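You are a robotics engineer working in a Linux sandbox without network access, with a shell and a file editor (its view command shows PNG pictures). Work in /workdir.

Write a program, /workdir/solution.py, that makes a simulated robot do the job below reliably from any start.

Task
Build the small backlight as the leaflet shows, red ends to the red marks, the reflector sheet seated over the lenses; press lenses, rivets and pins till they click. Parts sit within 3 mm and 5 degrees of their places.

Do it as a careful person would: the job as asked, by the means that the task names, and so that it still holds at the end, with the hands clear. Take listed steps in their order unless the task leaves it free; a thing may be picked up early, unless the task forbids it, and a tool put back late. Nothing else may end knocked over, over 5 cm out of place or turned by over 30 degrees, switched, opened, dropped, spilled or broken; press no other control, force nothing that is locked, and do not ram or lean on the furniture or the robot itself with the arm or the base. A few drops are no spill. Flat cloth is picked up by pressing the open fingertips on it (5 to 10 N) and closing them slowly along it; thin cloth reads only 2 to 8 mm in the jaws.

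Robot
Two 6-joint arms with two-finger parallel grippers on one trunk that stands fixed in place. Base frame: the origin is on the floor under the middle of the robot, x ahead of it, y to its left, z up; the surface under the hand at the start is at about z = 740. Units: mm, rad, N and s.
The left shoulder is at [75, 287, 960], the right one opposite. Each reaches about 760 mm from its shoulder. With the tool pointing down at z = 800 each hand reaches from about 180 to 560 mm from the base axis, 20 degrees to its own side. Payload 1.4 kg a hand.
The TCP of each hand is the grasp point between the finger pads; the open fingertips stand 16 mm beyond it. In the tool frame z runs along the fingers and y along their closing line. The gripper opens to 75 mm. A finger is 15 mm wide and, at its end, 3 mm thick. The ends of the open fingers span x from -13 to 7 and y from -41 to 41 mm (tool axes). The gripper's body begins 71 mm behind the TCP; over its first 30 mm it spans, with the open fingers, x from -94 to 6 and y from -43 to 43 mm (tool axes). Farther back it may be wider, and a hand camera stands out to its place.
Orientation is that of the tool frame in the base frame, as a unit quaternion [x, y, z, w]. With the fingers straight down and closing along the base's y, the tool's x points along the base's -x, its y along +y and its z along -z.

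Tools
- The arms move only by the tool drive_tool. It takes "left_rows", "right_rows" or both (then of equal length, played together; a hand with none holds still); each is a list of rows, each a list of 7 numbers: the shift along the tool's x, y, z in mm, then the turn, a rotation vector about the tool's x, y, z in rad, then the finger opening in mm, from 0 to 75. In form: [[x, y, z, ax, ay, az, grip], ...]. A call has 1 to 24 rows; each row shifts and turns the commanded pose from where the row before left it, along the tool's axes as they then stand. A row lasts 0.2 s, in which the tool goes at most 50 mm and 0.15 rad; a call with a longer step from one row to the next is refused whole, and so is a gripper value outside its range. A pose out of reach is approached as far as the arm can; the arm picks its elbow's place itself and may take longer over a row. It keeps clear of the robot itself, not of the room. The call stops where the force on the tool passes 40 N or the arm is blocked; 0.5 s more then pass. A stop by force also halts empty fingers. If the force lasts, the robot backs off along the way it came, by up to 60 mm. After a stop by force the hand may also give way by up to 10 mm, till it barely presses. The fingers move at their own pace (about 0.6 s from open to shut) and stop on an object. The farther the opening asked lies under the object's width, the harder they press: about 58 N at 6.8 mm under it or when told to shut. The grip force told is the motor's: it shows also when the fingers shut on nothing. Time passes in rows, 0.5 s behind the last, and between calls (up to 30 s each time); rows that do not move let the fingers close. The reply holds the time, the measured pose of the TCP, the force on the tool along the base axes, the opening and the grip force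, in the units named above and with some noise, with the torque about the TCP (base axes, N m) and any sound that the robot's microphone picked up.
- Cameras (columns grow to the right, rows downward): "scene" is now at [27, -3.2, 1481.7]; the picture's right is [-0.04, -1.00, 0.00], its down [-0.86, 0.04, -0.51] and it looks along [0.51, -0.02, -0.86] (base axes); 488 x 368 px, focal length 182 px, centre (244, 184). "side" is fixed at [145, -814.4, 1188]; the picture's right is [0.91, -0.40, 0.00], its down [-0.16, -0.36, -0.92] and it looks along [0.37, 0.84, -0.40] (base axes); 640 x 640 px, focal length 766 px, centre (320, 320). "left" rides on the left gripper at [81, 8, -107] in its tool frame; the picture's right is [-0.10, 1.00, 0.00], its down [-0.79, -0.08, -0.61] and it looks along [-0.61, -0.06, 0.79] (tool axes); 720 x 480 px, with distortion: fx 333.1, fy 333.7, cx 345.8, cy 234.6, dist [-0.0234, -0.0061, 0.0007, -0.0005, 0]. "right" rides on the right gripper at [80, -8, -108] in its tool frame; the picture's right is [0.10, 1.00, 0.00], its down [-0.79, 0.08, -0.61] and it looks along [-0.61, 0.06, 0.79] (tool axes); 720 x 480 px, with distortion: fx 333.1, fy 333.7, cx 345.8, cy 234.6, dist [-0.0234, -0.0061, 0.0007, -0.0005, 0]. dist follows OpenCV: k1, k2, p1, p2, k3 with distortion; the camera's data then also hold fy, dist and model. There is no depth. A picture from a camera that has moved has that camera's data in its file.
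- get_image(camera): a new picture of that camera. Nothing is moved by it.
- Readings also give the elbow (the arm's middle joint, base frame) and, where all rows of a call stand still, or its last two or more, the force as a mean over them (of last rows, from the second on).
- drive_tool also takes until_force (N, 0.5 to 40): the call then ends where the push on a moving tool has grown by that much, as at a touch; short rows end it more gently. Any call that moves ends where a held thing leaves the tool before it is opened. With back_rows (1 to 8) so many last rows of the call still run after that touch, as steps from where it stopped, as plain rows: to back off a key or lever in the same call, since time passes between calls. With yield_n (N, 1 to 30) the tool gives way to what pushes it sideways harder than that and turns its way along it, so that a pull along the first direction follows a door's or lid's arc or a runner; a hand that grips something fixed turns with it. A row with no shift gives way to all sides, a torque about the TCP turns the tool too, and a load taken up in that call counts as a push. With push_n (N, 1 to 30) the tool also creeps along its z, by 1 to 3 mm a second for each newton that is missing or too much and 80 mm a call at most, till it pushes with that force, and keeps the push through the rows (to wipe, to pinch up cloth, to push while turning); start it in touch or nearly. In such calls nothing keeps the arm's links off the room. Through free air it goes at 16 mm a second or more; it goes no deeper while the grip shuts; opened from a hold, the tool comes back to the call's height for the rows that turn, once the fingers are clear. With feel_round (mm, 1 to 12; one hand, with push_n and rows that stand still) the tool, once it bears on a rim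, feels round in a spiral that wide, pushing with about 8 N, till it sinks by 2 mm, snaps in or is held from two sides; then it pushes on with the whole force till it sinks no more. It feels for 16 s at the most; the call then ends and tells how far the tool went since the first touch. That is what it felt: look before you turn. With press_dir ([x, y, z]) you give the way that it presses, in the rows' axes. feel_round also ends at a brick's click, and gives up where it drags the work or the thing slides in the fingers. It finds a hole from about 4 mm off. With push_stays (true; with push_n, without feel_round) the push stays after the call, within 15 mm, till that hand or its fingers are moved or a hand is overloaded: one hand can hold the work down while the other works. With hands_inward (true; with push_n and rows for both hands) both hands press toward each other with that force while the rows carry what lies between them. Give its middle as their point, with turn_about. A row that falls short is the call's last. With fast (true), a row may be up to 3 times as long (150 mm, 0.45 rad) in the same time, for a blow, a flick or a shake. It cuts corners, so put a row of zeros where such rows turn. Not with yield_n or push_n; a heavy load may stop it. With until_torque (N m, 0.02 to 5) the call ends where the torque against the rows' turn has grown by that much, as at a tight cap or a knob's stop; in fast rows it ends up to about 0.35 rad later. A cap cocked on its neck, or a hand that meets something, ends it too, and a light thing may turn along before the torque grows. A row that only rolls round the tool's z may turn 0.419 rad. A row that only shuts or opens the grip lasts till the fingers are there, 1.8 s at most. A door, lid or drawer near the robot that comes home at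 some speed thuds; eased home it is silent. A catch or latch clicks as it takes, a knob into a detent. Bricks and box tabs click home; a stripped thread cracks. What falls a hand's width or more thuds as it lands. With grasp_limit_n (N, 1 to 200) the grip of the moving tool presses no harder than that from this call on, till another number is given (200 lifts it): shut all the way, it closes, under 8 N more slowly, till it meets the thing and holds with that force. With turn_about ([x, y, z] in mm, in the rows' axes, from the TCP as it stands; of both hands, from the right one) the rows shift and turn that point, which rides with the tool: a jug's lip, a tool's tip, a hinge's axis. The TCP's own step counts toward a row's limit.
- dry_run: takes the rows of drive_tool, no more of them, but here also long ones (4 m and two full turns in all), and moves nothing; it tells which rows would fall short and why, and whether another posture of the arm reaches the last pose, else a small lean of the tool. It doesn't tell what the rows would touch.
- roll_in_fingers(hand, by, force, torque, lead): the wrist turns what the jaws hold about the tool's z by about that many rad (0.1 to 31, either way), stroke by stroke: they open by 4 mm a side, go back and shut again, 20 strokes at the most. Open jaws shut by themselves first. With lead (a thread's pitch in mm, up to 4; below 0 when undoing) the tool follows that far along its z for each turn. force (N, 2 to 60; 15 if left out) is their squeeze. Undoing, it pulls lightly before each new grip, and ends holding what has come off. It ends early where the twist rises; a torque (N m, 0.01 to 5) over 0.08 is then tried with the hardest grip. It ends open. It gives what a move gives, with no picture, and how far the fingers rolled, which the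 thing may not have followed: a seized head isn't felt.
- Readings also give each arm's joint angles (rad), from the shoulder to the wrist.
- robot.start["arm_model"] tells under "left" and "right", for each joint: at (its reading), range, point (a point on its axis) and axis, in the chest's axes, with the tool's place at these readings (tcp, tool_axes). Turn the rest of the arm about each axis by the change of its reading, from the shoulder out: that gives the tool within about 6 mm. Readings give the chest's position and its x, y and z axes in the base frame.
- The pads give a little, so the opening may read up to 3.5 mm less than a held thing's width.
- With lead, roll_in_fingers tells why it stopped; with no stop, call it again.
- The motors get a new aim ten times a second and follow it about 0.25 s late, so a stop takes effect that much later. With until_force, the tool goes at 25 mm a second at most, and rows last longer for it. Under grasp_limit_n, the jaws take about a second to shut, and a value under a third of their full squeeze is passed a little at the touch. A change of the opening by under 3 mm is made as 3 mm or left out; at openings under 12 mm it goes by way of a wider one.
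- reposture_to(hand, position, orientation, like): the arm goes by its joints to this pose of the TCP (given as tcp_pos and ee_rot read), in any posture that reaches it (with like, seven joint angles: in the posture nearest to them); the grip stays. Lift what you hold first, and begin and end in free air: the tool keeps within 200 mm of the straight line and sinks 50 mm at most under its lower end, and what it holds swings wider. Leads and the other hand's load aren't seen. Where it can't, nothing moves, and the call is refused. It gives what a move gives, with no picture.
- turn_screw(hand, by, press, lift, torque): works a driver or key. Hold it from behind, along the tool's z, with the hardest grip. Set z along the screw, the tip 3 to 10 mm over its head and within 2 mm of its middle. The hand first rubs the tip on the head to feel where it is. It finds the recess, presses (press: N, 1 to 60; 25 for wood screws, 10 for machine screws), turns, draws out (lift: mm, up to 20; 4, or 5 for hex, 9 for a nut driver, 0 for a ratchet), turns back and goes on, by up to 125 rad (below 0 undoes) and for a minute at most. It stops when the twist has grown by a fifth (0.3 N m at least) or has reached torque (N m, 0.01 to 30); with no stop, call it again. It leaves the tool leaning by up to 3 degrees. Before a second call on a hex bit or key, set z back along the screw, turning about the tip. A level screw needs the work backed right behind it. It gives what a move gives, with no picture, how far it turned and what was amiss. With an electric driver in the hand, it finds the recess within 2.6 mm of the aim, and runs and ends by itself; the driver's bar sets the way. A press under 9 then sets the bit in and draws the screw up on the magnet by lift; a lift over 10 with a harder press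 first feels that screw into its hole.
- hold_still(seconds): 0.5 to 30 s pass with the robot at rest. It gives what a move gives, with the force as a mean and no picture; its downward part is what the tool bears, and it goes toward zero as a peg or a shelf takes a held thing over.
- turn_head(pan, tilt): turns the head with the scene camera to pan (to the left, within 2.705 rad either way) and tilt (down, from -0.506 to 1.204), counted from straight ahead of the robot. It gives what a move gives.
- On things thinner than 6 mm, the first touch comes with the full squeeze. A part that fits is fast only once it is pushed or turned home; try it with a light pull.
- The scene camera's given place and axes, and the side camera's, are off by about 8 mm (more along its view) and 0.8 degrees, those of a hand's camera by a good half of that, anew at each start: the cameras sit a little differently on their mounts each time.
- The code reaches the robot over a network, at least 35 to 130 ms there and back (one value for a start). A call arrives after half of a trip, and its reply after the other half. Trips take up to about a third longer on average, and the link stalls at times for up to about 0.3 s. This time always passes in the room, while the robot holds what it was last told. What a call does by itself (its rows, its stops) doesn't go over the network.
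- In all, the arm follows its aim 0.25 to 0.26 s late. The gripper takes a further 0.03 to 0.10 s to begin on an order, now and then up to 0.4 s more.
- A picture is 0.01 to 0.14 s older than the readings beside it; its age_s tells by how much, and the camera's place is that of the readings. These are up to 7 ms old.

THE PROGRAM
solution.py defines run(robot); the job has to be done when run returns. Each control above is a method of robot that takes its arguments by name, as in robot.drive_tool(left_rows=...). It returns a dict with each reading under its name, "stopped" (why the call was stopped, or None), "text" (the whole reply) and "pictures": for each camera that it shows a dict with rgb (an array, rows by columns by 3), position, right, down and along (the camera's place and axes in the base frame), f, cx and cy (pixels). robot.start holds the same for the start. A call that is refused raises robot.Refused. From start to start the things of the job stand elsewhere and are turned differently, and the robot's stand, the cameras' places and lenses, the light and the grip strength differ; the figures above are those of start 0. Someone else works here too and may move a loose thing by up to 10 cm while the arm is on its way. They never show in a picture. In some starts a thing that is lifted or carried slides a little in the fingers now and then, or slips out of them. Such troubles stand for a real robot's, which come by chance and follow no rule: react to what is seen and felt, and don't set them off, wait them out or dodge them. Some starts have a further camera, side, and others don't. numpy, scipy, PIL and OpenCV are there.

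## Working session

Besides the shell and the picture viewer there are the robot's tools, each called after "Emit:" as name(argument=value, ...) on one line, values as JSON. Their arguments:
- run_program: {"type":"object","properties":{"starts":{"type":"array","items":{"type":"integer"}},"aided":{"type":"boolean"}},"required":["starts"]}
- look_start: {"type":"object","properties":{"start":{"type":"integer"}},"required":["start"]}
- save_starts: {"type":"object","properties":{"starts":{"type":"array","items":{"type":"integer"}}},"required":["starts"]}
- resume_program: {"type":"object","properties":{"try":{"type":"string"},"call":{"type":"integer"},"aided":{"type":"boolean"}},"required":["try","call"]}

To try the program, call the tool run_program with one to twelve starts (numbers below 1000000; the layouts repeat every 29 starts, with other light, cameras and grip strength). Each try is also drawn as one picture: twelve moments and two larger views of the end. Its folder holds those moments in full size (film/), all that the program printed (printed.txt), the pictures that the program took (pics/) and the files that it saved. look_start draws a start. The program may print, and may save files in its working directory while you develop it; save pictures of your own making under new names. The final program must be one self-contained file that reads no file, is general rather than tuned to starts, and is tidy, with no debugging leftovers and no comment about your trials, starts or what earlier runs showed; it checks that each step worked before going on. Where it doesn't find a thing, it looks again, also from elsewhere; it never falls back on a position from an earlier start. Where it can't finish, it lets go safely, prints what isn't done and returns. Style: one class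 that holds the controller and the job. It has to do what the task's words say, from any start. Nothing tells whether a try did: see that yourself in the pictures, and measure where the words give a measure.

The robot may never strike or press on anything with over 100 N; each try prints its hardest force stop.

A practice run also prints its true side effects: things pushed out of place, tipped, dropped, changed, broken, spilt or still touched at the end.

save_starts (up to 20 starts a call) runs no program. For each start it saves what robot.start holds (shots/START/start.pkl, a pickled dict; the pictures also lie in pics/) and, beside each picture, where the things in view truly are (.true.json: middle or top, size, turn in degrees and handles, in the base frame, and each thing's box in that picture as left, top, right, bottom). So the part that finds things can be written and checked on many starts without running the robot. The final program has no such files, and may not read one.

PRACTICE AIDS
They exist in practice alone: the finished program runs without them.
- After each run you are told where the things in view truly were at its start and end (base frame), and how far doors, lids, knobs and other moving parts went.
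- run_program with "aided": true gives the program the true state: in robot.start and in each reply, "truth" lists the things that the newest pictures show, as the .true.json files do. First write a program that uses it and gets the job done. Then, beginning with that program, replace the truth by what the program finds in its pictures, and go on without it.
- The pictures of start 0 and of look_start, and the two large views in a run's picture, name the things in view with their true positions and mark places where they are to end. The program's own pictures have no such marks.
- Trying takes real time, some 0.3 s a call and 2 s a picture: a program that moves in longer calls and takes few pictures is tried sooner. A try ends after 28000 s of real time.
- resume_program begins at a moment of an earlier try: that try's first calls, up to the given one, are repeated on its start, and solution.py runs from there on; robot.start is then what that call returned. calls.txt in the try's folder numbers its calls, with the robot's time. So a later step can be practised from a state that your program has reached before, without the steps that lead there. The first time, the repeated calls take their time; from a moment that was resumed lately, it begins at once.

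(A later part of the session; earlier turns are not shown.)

View /workdir/tmp/m.png

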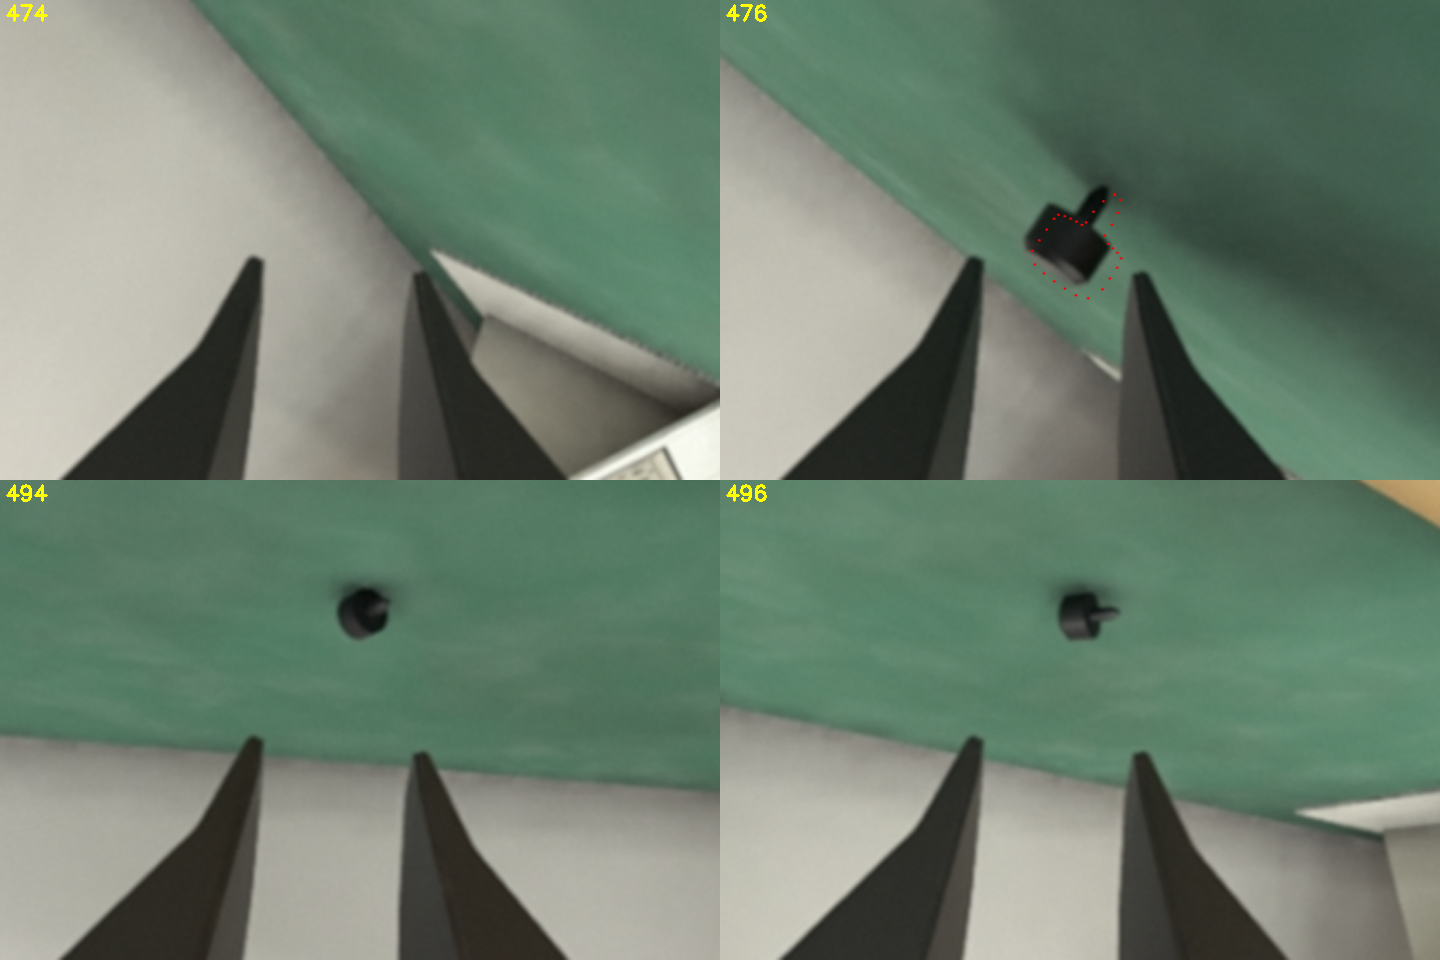

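```bash
cd /workdir && wc src/* && cat src/00_head*
```

```text
  260  1865 12386 src/00_head.py
   59   367  3132 src/10_kin.py
  157   895  7919 src/20_filter.py
  190  1293 10657 src/30_vision.py
   74   552  4834 src/35_parts.py
  140   912  8104 src/40_motion.py
  212  1493 12802 src/45_plan.py
  126   951  8209 src/50_find.py
  161   954  9120 src/55_look.py
  229  1130 10893 src/60_job.py
   23    78   932 src/70_run.py
 1631 10490 88988 total
"""Builds the small backlight: strips, lenses, reflector sheet, rivets, pins.

The arms' readings are off by millimetres and degrees, so everything is guided
by the hand cameras. Each camera is calibrated on the outline of its own
fingers. One Kalman filter then learns the errors of both arms together with
the places of all things, from the round marks that the things carry.
Poses are 4 x 4 matrices; units are mm, rad and N.
"""
import itertools
from types import SimpleNamespace as Record

import cv2
import numpy as np
from numpy.linalg import inv as inverse
from scipy import ndimage
from scipy.linalg import block_diag

DEG = np.pi / 180
HANDS = ("left", "right")
UP = np.array([0.0, 0.0, 1.0])

# The arms. Joint angles count from the posture with the upper arm upright, the
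# forearm level and the tool down; the left arm is the mirror of the right one.
SHOULDER = {"left": np.array([60.0, 300, 960]), "right": np.array([60.0, -300, 960])}
JOINT_SIGN = {"left": np.array([-1.0, 1, 1, 1, -1, -1]), "right": np.ones(6)}
JOINT_ZERO = np.array([0, 0, 1, 1, 1, 0]) * np.pi / 2
JOINT_AXES = np.array([[0.0, 0, 1], [0, 1, 0], [0, 1, 0], [0, 1, 0], [-1, 0, 0], [0, 0, -1]])
LINKS = np.array([[20, 0, 0], [0, 0, 264], [245, 0, 60], [0, 0, -74], [0, 0, 0], [-44, 0, -166.3]])
JOINT_LOW = np.array([-2.5, -1.53, 0.45, -1.53, 0.04, -2.059]) - JOINT_ZERO
JOINT_HIGH = np.array([2.5, 2.05, 3.05, 1.535, 3.1, 2.059]) - JOINT_ZERO
JOINT_STIFFNESS = np.array([350e3, 350e3, 350e3, 40e3, 40e3, 40e3])

# An arm's errors, their usual size and their spread: turn and shift of its foot, joint
# offsets, sag of four joints, turn and shift of the tool, and the play of the joints.
ARM_USUAL = np.r_[0, -1.2, 0, 0, 0, 0, 0, 0.9, 0.3, 0, 0, 0, 0.3, 0, 0.5, 0.4, np.zeros(12)] * DEG
ARM_SPREAD = np.r_[[0.5 * DEG] * 3, 14, 14, 10, np.array([1, 1, 1, 4, 3, 3]) * DEG,
                   np.array([0.25, 0.25, 0.3, 0.6]) * DEG, [0.4 * DEG] * 3, [0.6] * 3,
                   np.array([0.1, 0.04, 0.04, 0.08, 0.08, 0.12]) * DEG]
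PLAY = slice(22, 28)

# The ways in which a thing's pose may be off: three shifts and three turns.
ON_THE_LEVEL = np.array([1.0, 1, 0, 0, 0, 1])
IN_THE_JAWS = np.array([1.0, 0.3, 1, 0.2, 1, 0.2])
IN_THE_PINCH = np.array([1.0, 1, 1, 10, 5, 5])
ANY_WAY = np.ones(6)

# Corners of a finger's outline in tool axes (y from its inner face), and the
# stretches between them that show against the background.
FINGER = np.array([[4.9, 0.15, 16], [5.6, 2.63, 16.37], [5.4, 7.6, -10.9],
                   [5.9, 14.35, -28], [-6.1, 0.03, 15.7], [-31.5, 0.45, -14]])
FINGERTIPS = np.array([0.0, 0, 16])
FINGER_EDGES = ((0, 1, 0.35, 0.65, 3), (1, 2, 0.12, 0.8, 12), (2, 3, 0.3, 1, 8),
                (4, 0, 0.25, 0.8, 5), (5, 4, 0.3, 0.9, 10))
FINGER_HULLS = (np.vstack([FINGER[[0, 1, 2, 4, 5]], [[5.4, 0, -11], [-6, 2.5, 15.7]]]),
                np.vstack([FINGER[[2, 3, 5]], [[5.4, 0, -11], [6, 0, -60], [6, 30, -60],
                                               [-75, 0, -55], [-75, 30, -60]]]))

# Balls that stand for the hand when it must keep clear of things: x, y, z, radius.
FINGER_BALLS = np.vstack([np.linspace(a, b, n) for a, b, n in (
    ((5, 0, 16, 0), (-6, 0, 16, 0), 3), ((5, 2.6, 16, 0), (5.4, 7.6, -11, 2), 5),
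    ((5.6, 11, -20, 2), (6, 30, -60, 3), 4), ((5.2, 0, 6, 1), (6, 0, -60, 3), 6),
    ((-6, 2.6, 16, 0), (-40, 12, -21, 2), 6), ((-14, 0, 6, 1), (-40, 0, -21, 2), 3),
    ((-55, 0, -29, 2), (-95, 0, -40, 2), 4), ((-55, 16, -29, 2), (-95, 20, -40, 2), 4))])
HAND_BALLS = np.array([(x, y, -80, 10) for x in (0, -45, -90) for y in (-43, -15, 15, 43)]
                      + [(x, 0, -120, 8) for x in (20, 40, 60)]
                      + [(-44 + 35 * x, 35 * y, z, 10) for x, y in ((1, 0), (-1, 0), (0, 1), (0, -1))
                         for z in (-130, -180, -240)])
CAMERA_BALLS = np.array([(x, y, z, 2) for x in (-11, 0, 11) for y in (-11, 11) for z in (-2, -13, -24)])

# Heights: the table's in the base frame, the others above the table.
TABLE = 740.0
BOARD_TOP = 12.0
PAN_FLOOR = 8.0
PAN_RAILS = 11.0
PAN_RIM = 39.0
CRUISE = 50.0

# Postures: degrees outward from the shoulder, reach, height, degrees of lean.
PARKED = (65, 240, 990, 0)

# Ways for a hand to evade things: how far up, how far back, degrees of lean.
EVASIONS = np.array(list(itertools.product((0, 8, 16, 25, 35, 50, 70, 100, 140, 180), range(0, 241, 20), (0, 15))))

# Ways to look at a thing: distance, degrees of twist and degrees of lean.
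VIEWPOINTS = ((250, 0, 15), (220, 40, 5), (300, -30, 15))

# Places in the pan, whose x runs away from the red end.
STRIP_ROWS = (-34.0, 34.0)
LED_STEPS = (-103.0, -35.0, 35.0, 103.0)
RIVET_HOLES = tuple((x, y) for x in (-70.0, 70.0) for y in (-59.0, 59.0))
PIN_HOLES = tuple((x, 0.0) for x in (-125.0, -69.0, 69.0, 125.0))

SEATS = {
    "strip": [(0.0, y, PAN_FLOOR) for y in STRIP_ROWS],
    "lens": [(x, y, PAN_RAILS) for x in LED_STEPS for y in STRIP_ROWS],
    "sheet": [(0.0, 0.0, PAN_RAILS)],
    "rivet": [(x, y, PAN_RAILS - 7.5) for x, y in RIVET_HOLES],
    "pin": [(x, y, PAN_RAILS - 7.5) for x, y in PIN_HOLES],
}

# Places on the wooden board that holds the strips and the lenses.
STRIP_RESTS = ((0.0, 82.0, 22.0), (0.0, 32.0, 22.0))
LENS_POSTS = tuple((x, y, 21.0) for x in (-145.0, -103.0, -61.0, -19.0) for y in (-25.0, -75.0))
BOARD_HOLES = tuple((x, -75.0, BOARD_TOP - 9) for x in (25.0, 65.0, 105.0, 145.0))

# Round marks of the large things: x, y, z (from the underside), radius, look.
DARK, BRIGHT, YELLOW = range(3)
MARKS = {
    "pan": np.array([(x, y, PAN_RAILS, 2.75, DARK) for x, y in PIN_HOLES]
                    + [(x, y, PAN_RAILS, 2.0, DARK) for x, y in RIVET_HOLES]
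                    + [(x, y, 39.4, 1.9, BRIGHT) for x in range(-160, 161, 80) for y in (-106, 106)]),
    "board": np.array([(x, y, 12, r, DARK) for x in (25, 65, 105, 145)
                       for y, r in ((-25, 2.55), (-75, 3.55))]),
    "sheet": np.array([(x, y, 0.6, 10.5, DARK) for x in LED_STEPS for y in STRIP_ROWS]
                      + [(x, y, 0.6, 4.5, DARK) for x in (-126, 0, 126) for y in STRIP_ROWS]
                      + [(x, y, 0.6, 4.5, DARK) for x, y in PIN_HOLES]
                      + [(x, y, 0.6, 3.7, DARK) for x, y in RIVET_HOLES]
                      + [(x, y, 0.6, 1.5, DARK) for x in (-35, 35) for y in (-16, -8, 8, 16)]),
    "strip": np.array([(x, 0, 2.9, 2.5, DARK) for x in (-126, 0)]
                      + [(x, 0, 3.0, 2.2, YELLOW) for x in (-16, 16)]
                      + [(x, 0, 5.3, 1.8, YELLOW) for x in LED_STEPS]),
}
HALF_SIZE = {"pan": (184, 109), "board": (165, 102), "sheet": (174, 99), "strip": (135, 9)}

# How they look from afar: their material, the height of their rim, and the cells that gaps in them span.
LOOKS = {"pan": ("grey", 37, 1), "board": ("wood", 12, 17), "sheet": ("white", 26, 1), "strip": ("white", 15, 1)}

# Profiles of the round parts: radius and height of each ring, from below.
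PROFILES = {
    "lens": np.array([(9.5, 0), (9.5, 1.5), (9, 3), (9, 6.3), (8.3, 7.6), (6, 9)]),
    "rivet": np.array([(0.7, 0), (2, 3), (2, 9), (7, 9), (7, 16.5), (5.5, 18)]),
    "pin": np.array([(1.2, 0), (2.8, 3.5), (2.8, 9), (7, 9), (7, 18), (3.2, 18), (0.7, 34)]),
}

# The middle of their thick part, and the tilts in degrees at which they can rest.
MIDDLE = {"lens": 4.5, "rivet": 13.5, "pin": 13.5}
TILTS = {"lens": (0,), "rivet": (0, 55, 90, 180), "pin": (0, 90)}

# How parts are handled, in the leaflet's order: their width in the jaws, the opening to go
# round them and to let go, the squeeze, the height of the fingers' lowest corner on them,
# how far above their seat they are lined up and let go, and the hardest push on them.
HANDLING = {
    "strip": Record(width=17, around=30, loose=23, squeeze=30, low=0.4, above=12.5, drop=2.5, push=7),
    "lens": Record(width=17.4, around=32, loose=27, squeeze=50, low=2.2, above=5, drop=0, push=22),
    "sheet": Record(width=0, around=14, loose=6, squeeze=25, low=0.0, above=13, drop=9, push=0),
    "rivet": Record(width=12.5, around=26, loose=24, squeeze=50, low=11.5, above=12, drop=0, push=22),
    "pin": Record(width=12.5, around=26, loose=24, squeeze=50, low=11.5, above=12, drop=0, push=22),
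}
SHEET_BITE = 14.0
DEEPER = 2.2
RELAY_COST = 6.0
MOST_FAILURES = 12

# The map of how high things stand: its corner, its cell and its number of cells.
MAP_CORNER = np.array([50.0, -750.0])
MAP_CELL = 2.0
MAP_SHAPE = (500, 850)
MAP_CELLS = (np.moveaxis(np.indices(MAP_SHAPE), 0, -1) + 0.5) * MAP_CELL + MAP_CORNER
MAP_REACH = np.linalg.norm(np.abs(MAP_CELLS) - SHOULDER["left"][:2], axis=-1)
TABLE_AND_STAND = np.where(np.all(np.abs(MAP_CELLS) < (170, 425), -1), 900, TABLE).astype(np.float32)


Setback = RuntimeError


def shift(x=0.0, y=0.0, z=0.0):
    pose = np.eye(4)
    pose[:3, 3] = x, y, z
    return pose


def turn(x=0.0, y=0.0, z=0.0):
    pose = np.eye(4)
    pose[:3, :3] = cv2.Rodrigues(np.array([x, y, z], float))[0]
    return pose


def turn_of(pose):
    """The rotation vector of a pose."""
    rotation = pose[:3, :3]
    sine = (rotation - rotation.T)[[2, 0, 1], [1, 2, 0]] / 2
    size = np.linalg.norm(sine)
    return sine * np.arctan2(size, (np.trace(rotation) - 1) / 2) / max(size, 1e-12)


def part_of(pose, share):
    return shift(*share * pose[:3, 3]) @ turn(*share * turn_of(pose))


def apply(pose, points):
    """Points in the axes of a pose (or of each of a stack of poses), in the outer axes."""
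    origin = pose[:3, 3] if pose.ndim == 2 else pose[..., None, :3, 3]
    return np.asarray(points, float) @ np.swapaxes(pose[..., :3, :3], -1, -2) + origin


def wrap(angle):
    return (angle + np.pi) % (2 * np.pi) - np.pi


def length(vectors):
    return np.linalg.norm(vectors, axis=-1)


def slopes(function, at, step=1e-5):
    """The value of a function and its Jacobian, by finite differences."""
    value = function(at)
    columns = [(function(at + step * unit) - value) / step for unit in np.eye(len(at))]
    return value, np.array(columns).T


def pointing_down(heading, lean=0.0):
    """The tool with its camera facing `heading`, the fingers leaning that way by `lean`."""
    return turn(z=heading) @ turn(y=np.pi - lean)


def optics_of(picture):
    """What it takes to project into a picture: the lens, and the camera's pose as given."""
    camera = shift(*picture["position"])
    left, _, right = np.linalg.svd(np.array([picture["right"], picture["down"], picture["along"]]).T)
    camera[:3, :3] = left @ right
    return Record(camera=camera, rgb=np.asarray(picture["rgb"], np.float32), edges=None,
                  focal=np.array([picture["f"], picture.get("fy", picture["f"])]),
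                  centre=np.array([picture["cx"], picture["cy"]]),
                  distortion=np.array(picture.get("dist", np.zeros(5)), float))


class BacklightBuilder:
    """The controller of the two arms and the job."""

    def __init__(self, robot):
        self.robot = robot
        self.state = np.zeros(0)
        self.covariance = np.zeros((0, 0))
        self.things = []
        self.pan = None
        self.clicked = False
        self.setbacks = self.failures = 0
        self.last_loss = SHOULDER["right"][:2]
        self.head_error = np.eye(4)
        self.table = np.zeros(MAP_SHAPE, bool)
        self.fixtures = TABLE_AND_STAND
        self.arms = {hand: Record(index=self.add_states(ARM_SPREAD), grip=75.0, held=None, lag=np.eye(4))
                     for hand in HANDS}
        self.read(robot.start)
        for hand, arm in self.arms.items():
            arm.command, arm.seen_at = self.forward(hand, arm.joints), arm.joints
            arm.mount = inverse(arm.command) @ optics_of(robot.start["pictures"][hand]).camera
            self.anchor(hand)

    def read(self, reply):
        """Takes in a reply. The joint readings are refined by the finer reading of the TCP."""
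        self.reading = reply
        for hand, arm in self.arms.items():
            joints = JOINT_SIGN[hand] * (np.delete(reply[hand + "_joint angles"], 2) - JOINT_ZERO)
            tcp, jacobian = slopes(lambda q: self.forward(hand, q)[:3, 3], joints)
            gap = np.array(reply[hand + "_tcp_pos"]) - tcp
            arm.joints = joints + jacobian.T @ np.linalg.solve(jacobian @ jacobian.T + 3000 * np.eye(3), gap)
            arm.width = reply[hand + "_width"]
            arm.force = np.array(reply.get(hand + "_mean force", reply[hand + "_wrist_force"]))
```

```bash
cd /workdir && cat src/45_plan*
```

```text
    # -------------------------------------------------------------- planning

    def body(self, kind):
        """Points on the surface of a thing, in its own axes."""
        if kind in PROFILES:
            return np.array([(r * np.cos(a), r * np.sin(a), z) for r, z in PROFILES[kind] for a in np.arange(8) * 45 * DEG])
        grid = np.array(list(itertools.product(np.linspace(-1, 1, 13), np.linspace(-1, 1, 7)))) * HALF_SIZE[kind]
        top = self.relief(kind, *grid.T)
        return np.vstack([np.c_[grid, top], np.c_[grid, top - top.min()]])

    @staticmethod
    def relief(kind, x, y):
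        """The height of a large thing's top, in its own axes."""
        wall = np.maximum(np.abs(x) - 141, np.abs(y) - 66) * 0.82
        if kind == "board":
            bars = (np.abs(np.abs(x) - 85) < 7) & (y > 11)
            posts = np.any([np.hypot(x - a, y - b) < 8 for a, b, _ in LENS_POSTS], 0)
            return BOARD_TOP + 10 * bars + 9 * posts
        return {"pan": np.clip(PAN_FLOOR + wall, PAN_FLOOR + 3 * (np.abs(np.abs(y) - 32) > 20), PAN_RIM),
                "sheet": np.clip(wall, 0, 27), "strip": np.full(x.shape, 3.0)}[kind]

    def height_map(self, without=()):
        heights = self.fixtures.copy()
        for thing in self.things:
            if thing.hand or any(thing is other for other in without):
                continue
            pose = self.pose_of(thing)
            reach = int((30 if thing.kind in PROFILES else 220) / MAP_CELL)
            middle = np.clip((pose[:2, 3] - MAP_CORNER) // MAP_CELL, reach, np.array(MAP_SHAPE) - reach).astype(int)
            window = tuple(slice(m - reach, m + reach) for m in middle)
            cells = MAP_CELLS[window]
            if thing.kind in PROFILES:
                slant = length(pose[:2, 2])
                axis = apply(pose, PROFILES[thing.kind][:, 1:] * UP)
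                top = np.max([(length(cells - point[:2]) < radius + 2.5 + 3 * slant) * (point[2] + radius * slant)
                              for point, radius in zip(axis, PROFILES[thing.kind][:, 0])], 0)
            else:
                local = (cells - pose[:2, 3]) @ pose[:2, :2]
                top = (np.all(np.abs(local) < np.add(HALF_SIZE[thing.kind], 2), -1)
                       * (pose[2, 3] + self.relief(thing.kind, local[..., 0], local[..., 1])))
            heights[window] = np.maximum(heights[window], top)
        return heights

    @staticmethod
    def on_map(grid, points):
        cells = np.clip((points[..., :2] - MAP_CORNER) / MAP_CELL, 0, np.array(MAP_SHAPE) - 1).astype(int)
        return grid[cells[..., 0], cells[..., 1]]

    def hand_balls(self, hand, opening):
        finger = FINGER_BALLS + [0, opening / 2, 0, 0]
        camera = np.c_[apply(self.arms[hand].mount, CAMERA_BALLS[:, :3]), CAMERA_BALLS[:, 3]]
        return np.vstack([finger, finger * [1, -1, 1, 1], HAND_BALLS, camera])

    def clearance(self, heights, poses, balls):
        points = apply(poses, balls[:, :3])
        return (points[..., 2] - balls[:, 3] - self.on_map(heights, points)).min(-1)

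    @staticmethod
    def side_grasp(lean, low, roll=0, ahead=None):
        """The tool round a part that stands on its origin, the fingers' lowest corner at height `low`."""
        corner = np.array([5.0 if lean >= 0 else -6.1, 0, 16])
        if ahead is None:
            ahead = -corner[0] * max(1 - abs(lean) / (45 if lean >= 0 else 30), -0.3)
        return (shift(ahead, 0, low + 2.5) @ turn(x=roll * DEG) @ shift(z=-2.5)
                @ pointing_down(0, lean * DEG) @ shift(*-corner))

    def grasps(self, part):
        """Ways to hold a part: the tool in the part's axes, a price, and whether the part can be fitted so."""
        low = HANDLING[part.kind].low
        if part.kind == "strip":
            ways = [(shift(x) @ turn(z=heading) @ self.side_grasp(lean, low), (lean / 40) ** 2 + abs(x) / 50, True)
                    for x in (-60, -15, 15, 60) for heading in (0, np.pi) for lean in range(-25, 51, 5)]
        elif part.kind == "sheet":
            walls = [shift(x, -99, 27) @ turn(z=np.pi / 2) for x in (-80, -40, 0, 40, 80)] + [shift(-174, 0, 27)]
            ways = [(wall @ pointing_down(0, 50.6 * DEG) @ turn(z=side * np.pi / 2) @ shift(z=SHEET_BITE)
                     @ turn(y=swing * DEG) @ shift(z=-16), (swing / 30) ** 2 + length(wall[:2, 3]) / 40, True)
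                    for wall in walls for side in (-1, 1) for swing in range(-30, 46, 15)]
        else:
            ways = [(self.side_grasp(lean, low), ((lean - 8) / 30) ** 2, True) for lean in range(-28, 57, 4)]
        if part.kind in ("rivet", "pin") and self.is_upright(part):
            ways += [(self.side_grasp(lean, low, roll), 4 + abs(roll) / 10, False)
                     for lean in range(48, 81, 4) for roll in (-40, -30, -20, -10, 10, 20, 30, 40)]
        elif part.kind in ("rivet", "pin"):
            ways += [(self.side_grasp(lean, 10, ahead=-2.5 * np.sign(lean) * (lean < 0)), 3, True)
                     for lean in (-42, -40, -38, -36, 54, 56, 58, 60)]
            ways += [(shift(z=MIDDLE[part.kind]) @ pointing_down(0, lean * DEG) @ shift(z=-13.5), 2, False)
                     for lean in range(60, 311, 10)]
        if part.hand:
            ways.append((inverse(self.local_pose(part)), 0, not part.badly_held))
        poses, prices, final = map(np.array, zip(*ways))
        variety = np.random.default_rng(self.failures + part.index[0]).uniform(0, min(2 * self.failures, 9), len(prices))
        return Record(poses=poses, prices=prices + variety, final=final)

    def is_upright(self, part):
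        return self.pose_of(part)[2, 2] > 0.9

    @staticmethod
    def symmetries(kind):
        count = {"strip": 1, "sheet": 2}.get(kind, 36)
        return np.array([turn(z=2 * np.pi * k / count) for k in range(count)])

    def efforts(self, hand, tools, opening, heights, slack=0):
        """How awkward each of these tool poses is; infinite if out of reach or in collision."""
        joints = self.joints_for(hand, tools)
        able = ~np.isnan(joints[..., 0] + self.joints_for(hand, shift(z=40) @ tools)[..., 0])
        joints = joints[able]
        balls = self.hand_balls(hand, opening)
        room = self.clearance(heights, tools[able], balls[balls[:, 3] >= 2])
        tight = np.minimum(joints - JOINT_LOW - [0, 0, 0.1, 0, 0, 0], JOINT_HIGH - joints)
        effort = (np.sum(np.exp(-tight / [0.1, 0.1, 0.2, 0.1, 0.1, 0.1]), 1) * 6 + 4 * np.exp(-np.abs(room) / 4)
                  + 0.3 * joints[:, 5] ** 2)
        clear = ((self.clearance(heights, tools[able], balls) > -3 * slack) & (room > -slack)
                 & (tight.min(1) > 0.03 * (1 - slack)))
        efforts = np.full(able.shape, np.inf)
        efforts[able] = np.where(clear, effort, np.inf)
        return efforts

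    @staticmethod
    def stop_at(pose, parent=None, price=0.0, above=3.0, drop=0.0, seat=None):
        """A pose on a part's way, and how far above it the part is lined up and let go."""
        return Record(pose=pose, parent=parent, price=price, above=above, drop=drop, seat=seat)

    def stop_at_seat(self, kind, seat):
        parent, pose = self.pan, shift(*seat)
        if kind == "lens":
            parent = next(strip for strip in self.all_of("strip") if strip.seat and strip.seat[1] == seat[1])
            pose = shift(*np.subtract(seat, parent.seat))
        return self.stop_at(pose, parent, 0, HANDLING[kind].above, HANDLING[kind].drop, seat)

    def rate(self, stop, part, grasps, heights, slack):
        """Adds to a stop, for each hand and grasp, the best turn of the part about its axis and the cost."""
        turns, way = self.symmetries(part.kind), HANDLING[part.kind]
        stop.place = self.pose_of(stop.parent) @ stop.pose
        lift = stop.drop if part.hand or part.kind != "strip" else 0
        tools = shift(z=lift) @ stop.place @ turns[:, None] @ grasps.poses
        efforts = np.array([self.efforts(hand, tools, way.loose if stop.seat else way.around, heights, slack)
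                            for hand in HANDS])
        stop.turns, stop.costs = turns[efforts.argmin(1)], efforts.min(1) + (grasps.prices + stop.price) / 2
        if stop.seat:
            stop.costs[:, ~grasps.final] = np.inf
        return stop

    def plan(self, part, seat, relays=True, slack=0):
        """The next carry that brings a part to a seat, if need be by way of resting places."""
        heights, grasps = self.height_map(without=[part]), self.grasps(part)
        stops = [self.stop_at(self.pose_of(part)), self.stop_at_seat(part.kind, seat)]
        here, *stops = (self.rate(stop, part, grasps, heights, slack) for stop in stops)
        if part.hand:
            here.costs[:], here.turns[:] = np.inf, np.eye(4)
            here.costs[HANDS.index(part.hand), -1] = 0
        if relays and (here.costs + stops[0].costs).min() > RELAY_COST + 3:
            stops += [self.rate(stop, part, grasps, heights, slack) for stop in self.resting_places(part, heights)]
        costs = np.array([stop.costs + length((stop.place - stops[0].place)[:2, 3]) / 400 for stop in stops])
        onward = np.where(np.arange(len(stops)) == 0, 0, 1000.0 if part.hand else np.inf)[:, None, None]
        for _ in range(3):
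            relayed = (costs + (costs + onward).min(0)).min((1, 2), keepdims=True) + RELAY_COST
            onward = np.minimum(onward, relayed)
        total = here.costs + costs + onward
        stop, hand, grasp = np.unravel_index(total.argmin(), total.shape)
        return Record(part=part, cost=total.min(), hand=HANDS[hand], stop=stops[stop],
                      grasp=here.turns[hand, grasp] @ grasps.poses[grasp],
                      end=stops[stop].pose @ stops[stop].turns[hand, grasp] @ inverse(here.turns[hand, grasp]))

    def next_carry(self, part, seat):
        """Plans with full clearances, and where that leaves no way, with tighter ones."""
        for slack in (0, 0.5, 1)[2 * bool(part.hand):]:
            carry = self.plan(part, seat, slack=slack)
            if np.isfinite(carry.cost):
                return carry
        raise Setback(f"no hand can bring a {part.kind} to its place")

    def footprint(self, thing, margin=0):
        pose = self.pose_of(thing)
        return np.all(np.abs((MAP_CELLS - pose[:2, 3]) @ pose[:2, :2]) < np.add(HALF_SIZE[thing.kind], margin), -1)

    @staticmethod
    def spread_out(usable, apart):
        """Usable points of the map within easy reach, at least so far apart."""
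        points, chosen = MAP_CELLS[usable & (MAP_REACH > 220) & (MAP_REACH < 600)], []
        while len(points):
            chosen.append(points[length(points - [330, 0]).argmin()])
            points = points[length(points - chosen[-1]) > apart]
        return chosen

    def resting_places(self, part, heights):
        """The stops at which a part can be put down for a while."""
        if part.kind in MARKS:
            poses = []
            for heading in np.arange(0, 180, 30) * DEG:
                offsets = np.moveaxis(np.mgrid[-110:111, -110:111], 0, -1) * MAP_CELL @ turn(z=heading)[:2, :2]
                shape = np.all(np.abs(offsets) < np.add(HALF_SIZE[part.kind], 12), -1).astype(np.float32)
                blocked = cv2.filter2D((~self.table | (heights > TABLE)).astype(np.float32), -1, shape)
                poses += [shift(*point, TABLE) @ turn(z=heading + flip) for point in self.spread_out(blocked < 0.5, 80)[:5]
                          for flip in (0, np.pi)[:3 - len(self.symmetries(part.kind))]]
            return [self.stop_at(pose, above=6, drop=2.5) for pose in poses]
        (board,), (sheet,) = self.all_of("board"), self.all_of("sheet")
        ground = ndimage.minimum_filter(self.table, 31) & ~self.footprint(self.pan) & ~self.footprint(sheet)
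        level = ndimage.maximum_filter(heights, 27) - ndimage.minimum_filter(heights, 11) < 0.5
        stops = [self.stop_at(shift(*point, self.on_map(heights, point)), price=3 if self.is_upright(part) else 8)
                 for point in self.spread_out(ground & level, 70)[:25]]
        if part.kind == "lens":
            snug = [self.stop_at(shift(x, 0, PAN_RAILS), self.pan) for x in LED_STEPS]
        else:
            snug = [self.stop_at(shift(*hole), board, above=12, drop=1.5) for hole in BOARD_HOLES]
        stops += [stop for stop in snug if self.is_vacant(apply(self.pose_of(stop.parent), stop.pose[:3, 3]), part)]
        if self.is_upright(part):
            return stops
        roomy = ground & (ndimage.maximum_filter(heights, 41) < TABLE + 0.5)
        tilt = 110 if self.pose_of(part)[2, 2] < -0.9 else 90
        return stops + [self.stop_at(shift(*point, TABLE) @ self.lying(part.kind, heading, tilt), price=3)
                        for point in self.spread_out(roomy, 130)[:5] for heading in range(0, 360, 45)]
```

```bash
cd /workdir && cat src/60_job* src/70_run*
```

```text
    # -------------------------------------------------------------- handling

    def approach(self, hand, target, tool, above):
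        """Comes to hover over the pose that `tool()` gives, and makes sure that the target is there."""
        self.hover(hand, tool(), above)
        view = self.look(hand, target)
        if target is None or target.seen:
            return view
        if not self.inspect(target, [hand]):
            raise Setback(f"the {target.kind} is not where it was")
        self.hover(hand, tool(), above)
        return self.look(hand)

    def pick(self, carry):
        """Takes up a part. A lens on its post has to be taken too low to be pressed on with that hold."""
        hand, part = carry.hand, carry.part
        arm, way = self.arms[hand], HANDLING[part.kind]
        pinch = part.kind == "sheet"
        on_post = part.kind == "lens" and tuple(part.rest[:3, 3]) in LENS_POSTS

        def tool(back=0.0):
            return self.pose_of(part) @ carry.grasp @ shift(z=-back * pinch)

        arm.grip = way.around
        self.approach(hand, part, lambda: tool(30), 15 if pinch else 35)
        self.go(hand, shift(z=2.5 * (not pinch)) @ tool(20))
        self.look(hand, part)
        self.go(hand, shift(z=-DEEPER * on_post) @ tool(), (1, 1, 0.8 if self.is_upright(part) else 0.5), 5)
        if part.kind == "strip":
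            self.move(hand, shift(z=-DEEPER) @ tool())
        self.set_grip(hand, 0, way.squeeze)
        if abs(arm.width - way.width) > 2.5:
            self.set_grip(hand, way.around)
            part.examined = False
            raise Setback(f"the {part.kind} did not come into the jaws")
        off = inverse(self.tool_pose(hand)) @ tool()
        x, _, z = apply(off, FINGERTIPS)
        in_hand = shift(x, 0, z) @ turn(y=turn_of(off)[1]) @ shift(*-FINGERTIPS) @ inverse(carry.grasp)
        self.put(part, in_hand, IN_THE_PINCH if pinch else 0.2 * IN_THE_JAWS, hand=hand)
        arm.held, part.badly_held, part.seat = part, on_post, None
        self.rise(hand, 40)

    def check_load(self, view):
        """Sees whether the part has slid in the fingers, and fails if it is gone."""
        arm = self.arms[view.hand]
        part = arm.held
        if abs(arm.width - HANDLING[part.kind].width) > 2.5:
            raise Setback(f"the {part.kind} has slipped")
        if part.kind != "lens":
            self.loosen(part, 1.5 * IN_THE_JAWS)
            self.track(view, part, 5 if part.kind == "sheet" else 2)

    def deliver(self, carry):
        """Brings the held part to a stop and lets go of it, unless it doesn't go home there."""
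        hand, part, stop = carry.hand, carry.part, carry.stop

        def tool(height, aside=(0, 0)):
            return shift(*aside, height) @ self.pose_of(stop.parent) @ carry.end @ inverse(self.local_pose(part))

        target = self.chain(stop.parent)[-1] if stop.parent and part.kind != "sheet" else None
        self.check_load(self.approach(hand, target, lambda: tool(stop.above), 30))
        self.go(hand, tool(stop.above + 2))
        if stop.seat or stop.above > 10:
            self.check_load(self.look(hand))
        if stop.seat and HANDLING[part.kind].push:
            if not self.press_home(hand, tool):
                part.badly_held = True
                self.failures += 1
                return self.rise(hand, 35)
        else:
            self.go(hand, tool(stop.above), (0.7, 0.7, 3), 3 * (stop.above > 10))
            self.go(hand, tool(stop.drop + 0.5))
            self.move(hand, tool(stop.drop - 1.5), still=0)
        self.let_go(hand, carry.end, stop.parent)
        part.seat = stop.seat
        if stop.seat and part.kind in MARKS:
            self.check_seat(part)
        elif stop.seat and not self.clicked:
            part.seat = None
            raise Setback(f"the {part.kind} has come off again")

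    def press_home(self, hand, tool):
        """Presses the held part into its seat, after a miss where that most likely still is; tells whether it went."""
        arm = self.arms[hand]
        part, way = arm.held, HANDLING[arm.held.kind]

        def off_seat():
            return apply(self.tool_pose(hand), FINGERTIPS) - apply(tool(0), FINGERTIPS)

        def is_home():
            return self.clicked if part.kind in PROFILES else off_seat()[2] < 4.5

        offsets = np.moveaxis(np.mgrid[-20:21, -20:21], 0, -1) / 4
        belief = np.exp(-0.5 * (length(offsets) / 1.3) ** 2 - 0.5 * (offsets @ tool(0)[:2, 1] / 0.9) ** 2)
        self.clicked = False
        for attempt in range(4):
            aim = offsets.reshape(-1, 2)[ndimage.gaussian_filter(belief, 2.5).argmax()]
            self.go(hand, tool(way.above, aim), (0.7, 0.7, 2), 3)
            if attempt % 2:
                self.check_load(self.look(hand))
            unloaded, height, push = arm.force[2], way.above - 4, 0
            self.go(hand, tool(height, aim), (0.5, 0.5, 3), 3)
            landed, most = off_seat()[:2], way.push * (1 + 0.13 * min(attempt, 2))
            while not is_home() and height > -12 and push < 40 and length(off_seat()[:2] - landed) < 5:
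                borne = arm.force[2] - unloaded
                if borne > most:
                    break
                if borne < 4 and not push:
                    height -= 5 if height > 0 else 3
                else:
                    push += np.clip(most - borne, 4, 11)
                self.move(hand, tool(height, aim), 1, push)
            if push:
                self.move(hand, tool(height, aim), 0)
            for thing in [self.pan] + self.all_of("strip"):
                self.loosen(thing, 0.3 * ON_THE_LEVEL)
            if is_home():
                return True
            belief *= 1 - 0.85 * np.exp(-0.5 * (length(offsets - landed) / 0.8) ** 2)
        return False

    def let_go(self, hand, pose, parent):
        arm = self.arms[hand]
        part = arm.held
        self.set_grip(hand, HANDLING[part.kind].loose)
        arm.held = None
        self.put(part, pose, ON_THE_LEVEL, parent)
        if part.kind == "sheet":
            self.go(hand, self.tool_pose(hand) @ shift(z=-30))
        self.rise(hand, 35)

    def check_seat(self, part):
        """Measures whether a strip or the sheet lies flat in its seat."""
        self.loosen(part, np.array([2, 2, 3, 3 * (part.kind == "sheet"), 3, 2]))
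        seen = self.inspect(part)
        corners = self.body(part.kind)
        off = np.abs(apply(self.local_pose(part), corners) - apply(part.rest, corners)).max(0)
        if not seen or np.any(off > (2.5, 2.5, 3)):
            part.seat, part.examined = None, seen
            raise Setback(f"the {part.kind} is not in its seat")
        self.put(part, part.rest, 0.5 * ON_THE_LEVEL, self.pan)

    def count_seated(self):
        """Looks whether all round parts that were fitted are still there."""
        unseen = [part for part in self.all_of(*PROFILES) if part.seat]
        for distance, twist, lean in VIEWPOINTS * 2:
            middle = np.mean([self.pose_of(part)[:3, 3] for part in unseen], 0)
            view = self.look(self.aim_at(middle, distance, twist=twist, lean=lean), self.pan)
            unseen = [part for part in unseen if self.fit_outline(view, part.kind, self.pose_of(part), 4).share < 0.55]
            if not unseen:
                return
        for thing in unseen if self.pan.seen else [self.pan]:
            thing.examined, thing.seat = False, None
        raise Setback(f"a {unseen[0].kind} is missing from its seat")

    def withdraw(self):
        """Gets the hands clear after a setback, and notes what they have lost."""
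        for hand, arm in self.arms.items():
            part = arm.held
            lost = "left the tool" in str(self.reading["stopped"])
            if apply(self.tool_pose(hand), FINGERTIPS)[2] < TABLE + CRUISE:
                self.rise(hand, 35)
            if part:
                self.drive(hand, [], still=3)
            if part and (lost or abs(arm.width - HANDLING[part.kind].width) > 2.5):
                arm.held, part.examined = None, False
                self.put(part, shift(*self.pose_of(part)[:2, 3], TABLE), ON_THE_LEVEL)
                self.set_grip(hand, 20)
        for part in self.all_of(*PROFILES):
            if not part.examined:
                self.last_loss = self.pose_of(part)[:2, 3]
                self.forget(part)

    def take_stock(self):
        """Finds again the large things that are not where they were."""
        view = self.overview()
        for thing in self.all_of(*MARKS):
            if thing.hand or thing.seat:
                continue
            moved = all(length((pose - self.pose_of(thing))[:2, 3]) > 25 for pose in self.locate(view, thing.kind))
            if (moved or not thing.examined) and not (thing.examined and self.inspect(thing)):
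                self.find_large(thing, view)

    # --------------------------------------------------------------- the job

    def free_seats(self, kind):
        return [seat for seat in SEATS[kind] if all(part.seat != seat for part in self.all_of(kind))]

    def next_pair(self, kind):
        """The free seat that is the hardest to reach, and the part that is best brought there."""
        seat = max(self.free_seats(kind), key=lambda seat: min(
            length(apply(self.pose_of(self.pan), seat) - SHOULDER[hand]) for hand in HANDS))
        loose = [part for part in self.all_of(kind) if not part.seat]
        if not loose:
            raise Setback(f"a {kind} is not to be found")
        return seat, min(loose, key=lambda part: (not part.hand, self.plan(part, seat, False).cost))

    def fit_one(self, kind):
        """Brings one part of a kind to its seat."""
        if kind in self.lacking() and not any(arm.held for arm in self.arms.values()):
            self.search([kind])
        seat, part = self.next_pair(kind)
        for _ in range(6):
            if not part.hand:
                self.pick(self.next_carry(part, seat))
            self.deliver(self.next_carry(part, seat))
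            if part.seat:
                return
        raise Setback(f"a {kind} does not get to its place")

    def build(self):
        self.survey()
        for kind in HANDLING:
            while self.free_seats(kind):
                try:
                    if self.failures:
                        self.withdraw()
                        self.take_stock()
                    self.fit_one(kind)
                    self.failures = 0
                    if kind in PROFILES and not self.free_seats(kind):
                        self.count_seated()
                except (Setback, self.robot.Refused) as setback:
                    print("Setback:", setback)
                    self.setbacks, self.failures = self.setbacks + 1, self.failures + 1
                    if self.failures > MOST_FAILURES:
                        raise
        self.make_room_for(None)


    def give_up(self):
        """Puts down what the hands hold and takes them out of the way."""
        for hand, arm in self.arms.items():
            try:
                if arm.held:
                    arm.held.badly_held = True
                    self.deliver(self.next_carry(arm.held, SEATS[arm.held.kind][0]))
                self.take_posture(hand, *PARKED)
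            except (Setback, self.robot.Refused) as setback:
                print(f"The {hand} hand could not finish clearing up:", setback)
                self.set_grip(hand, 30)


def run(robot):
    builder = BacklightBuilder(robot)
    try:
        builder.build()
        print("The backlight is built.")
    except (Setback, robot.Refused) as setback:
        builder.give_up()
        print(f"Stopped because {setback}. Not fitted:",
              ", ".join(f"{len(builder.free_seats(kind))} x {kind}" for kind in HANDLING if builder.free_seats(kind)))
```

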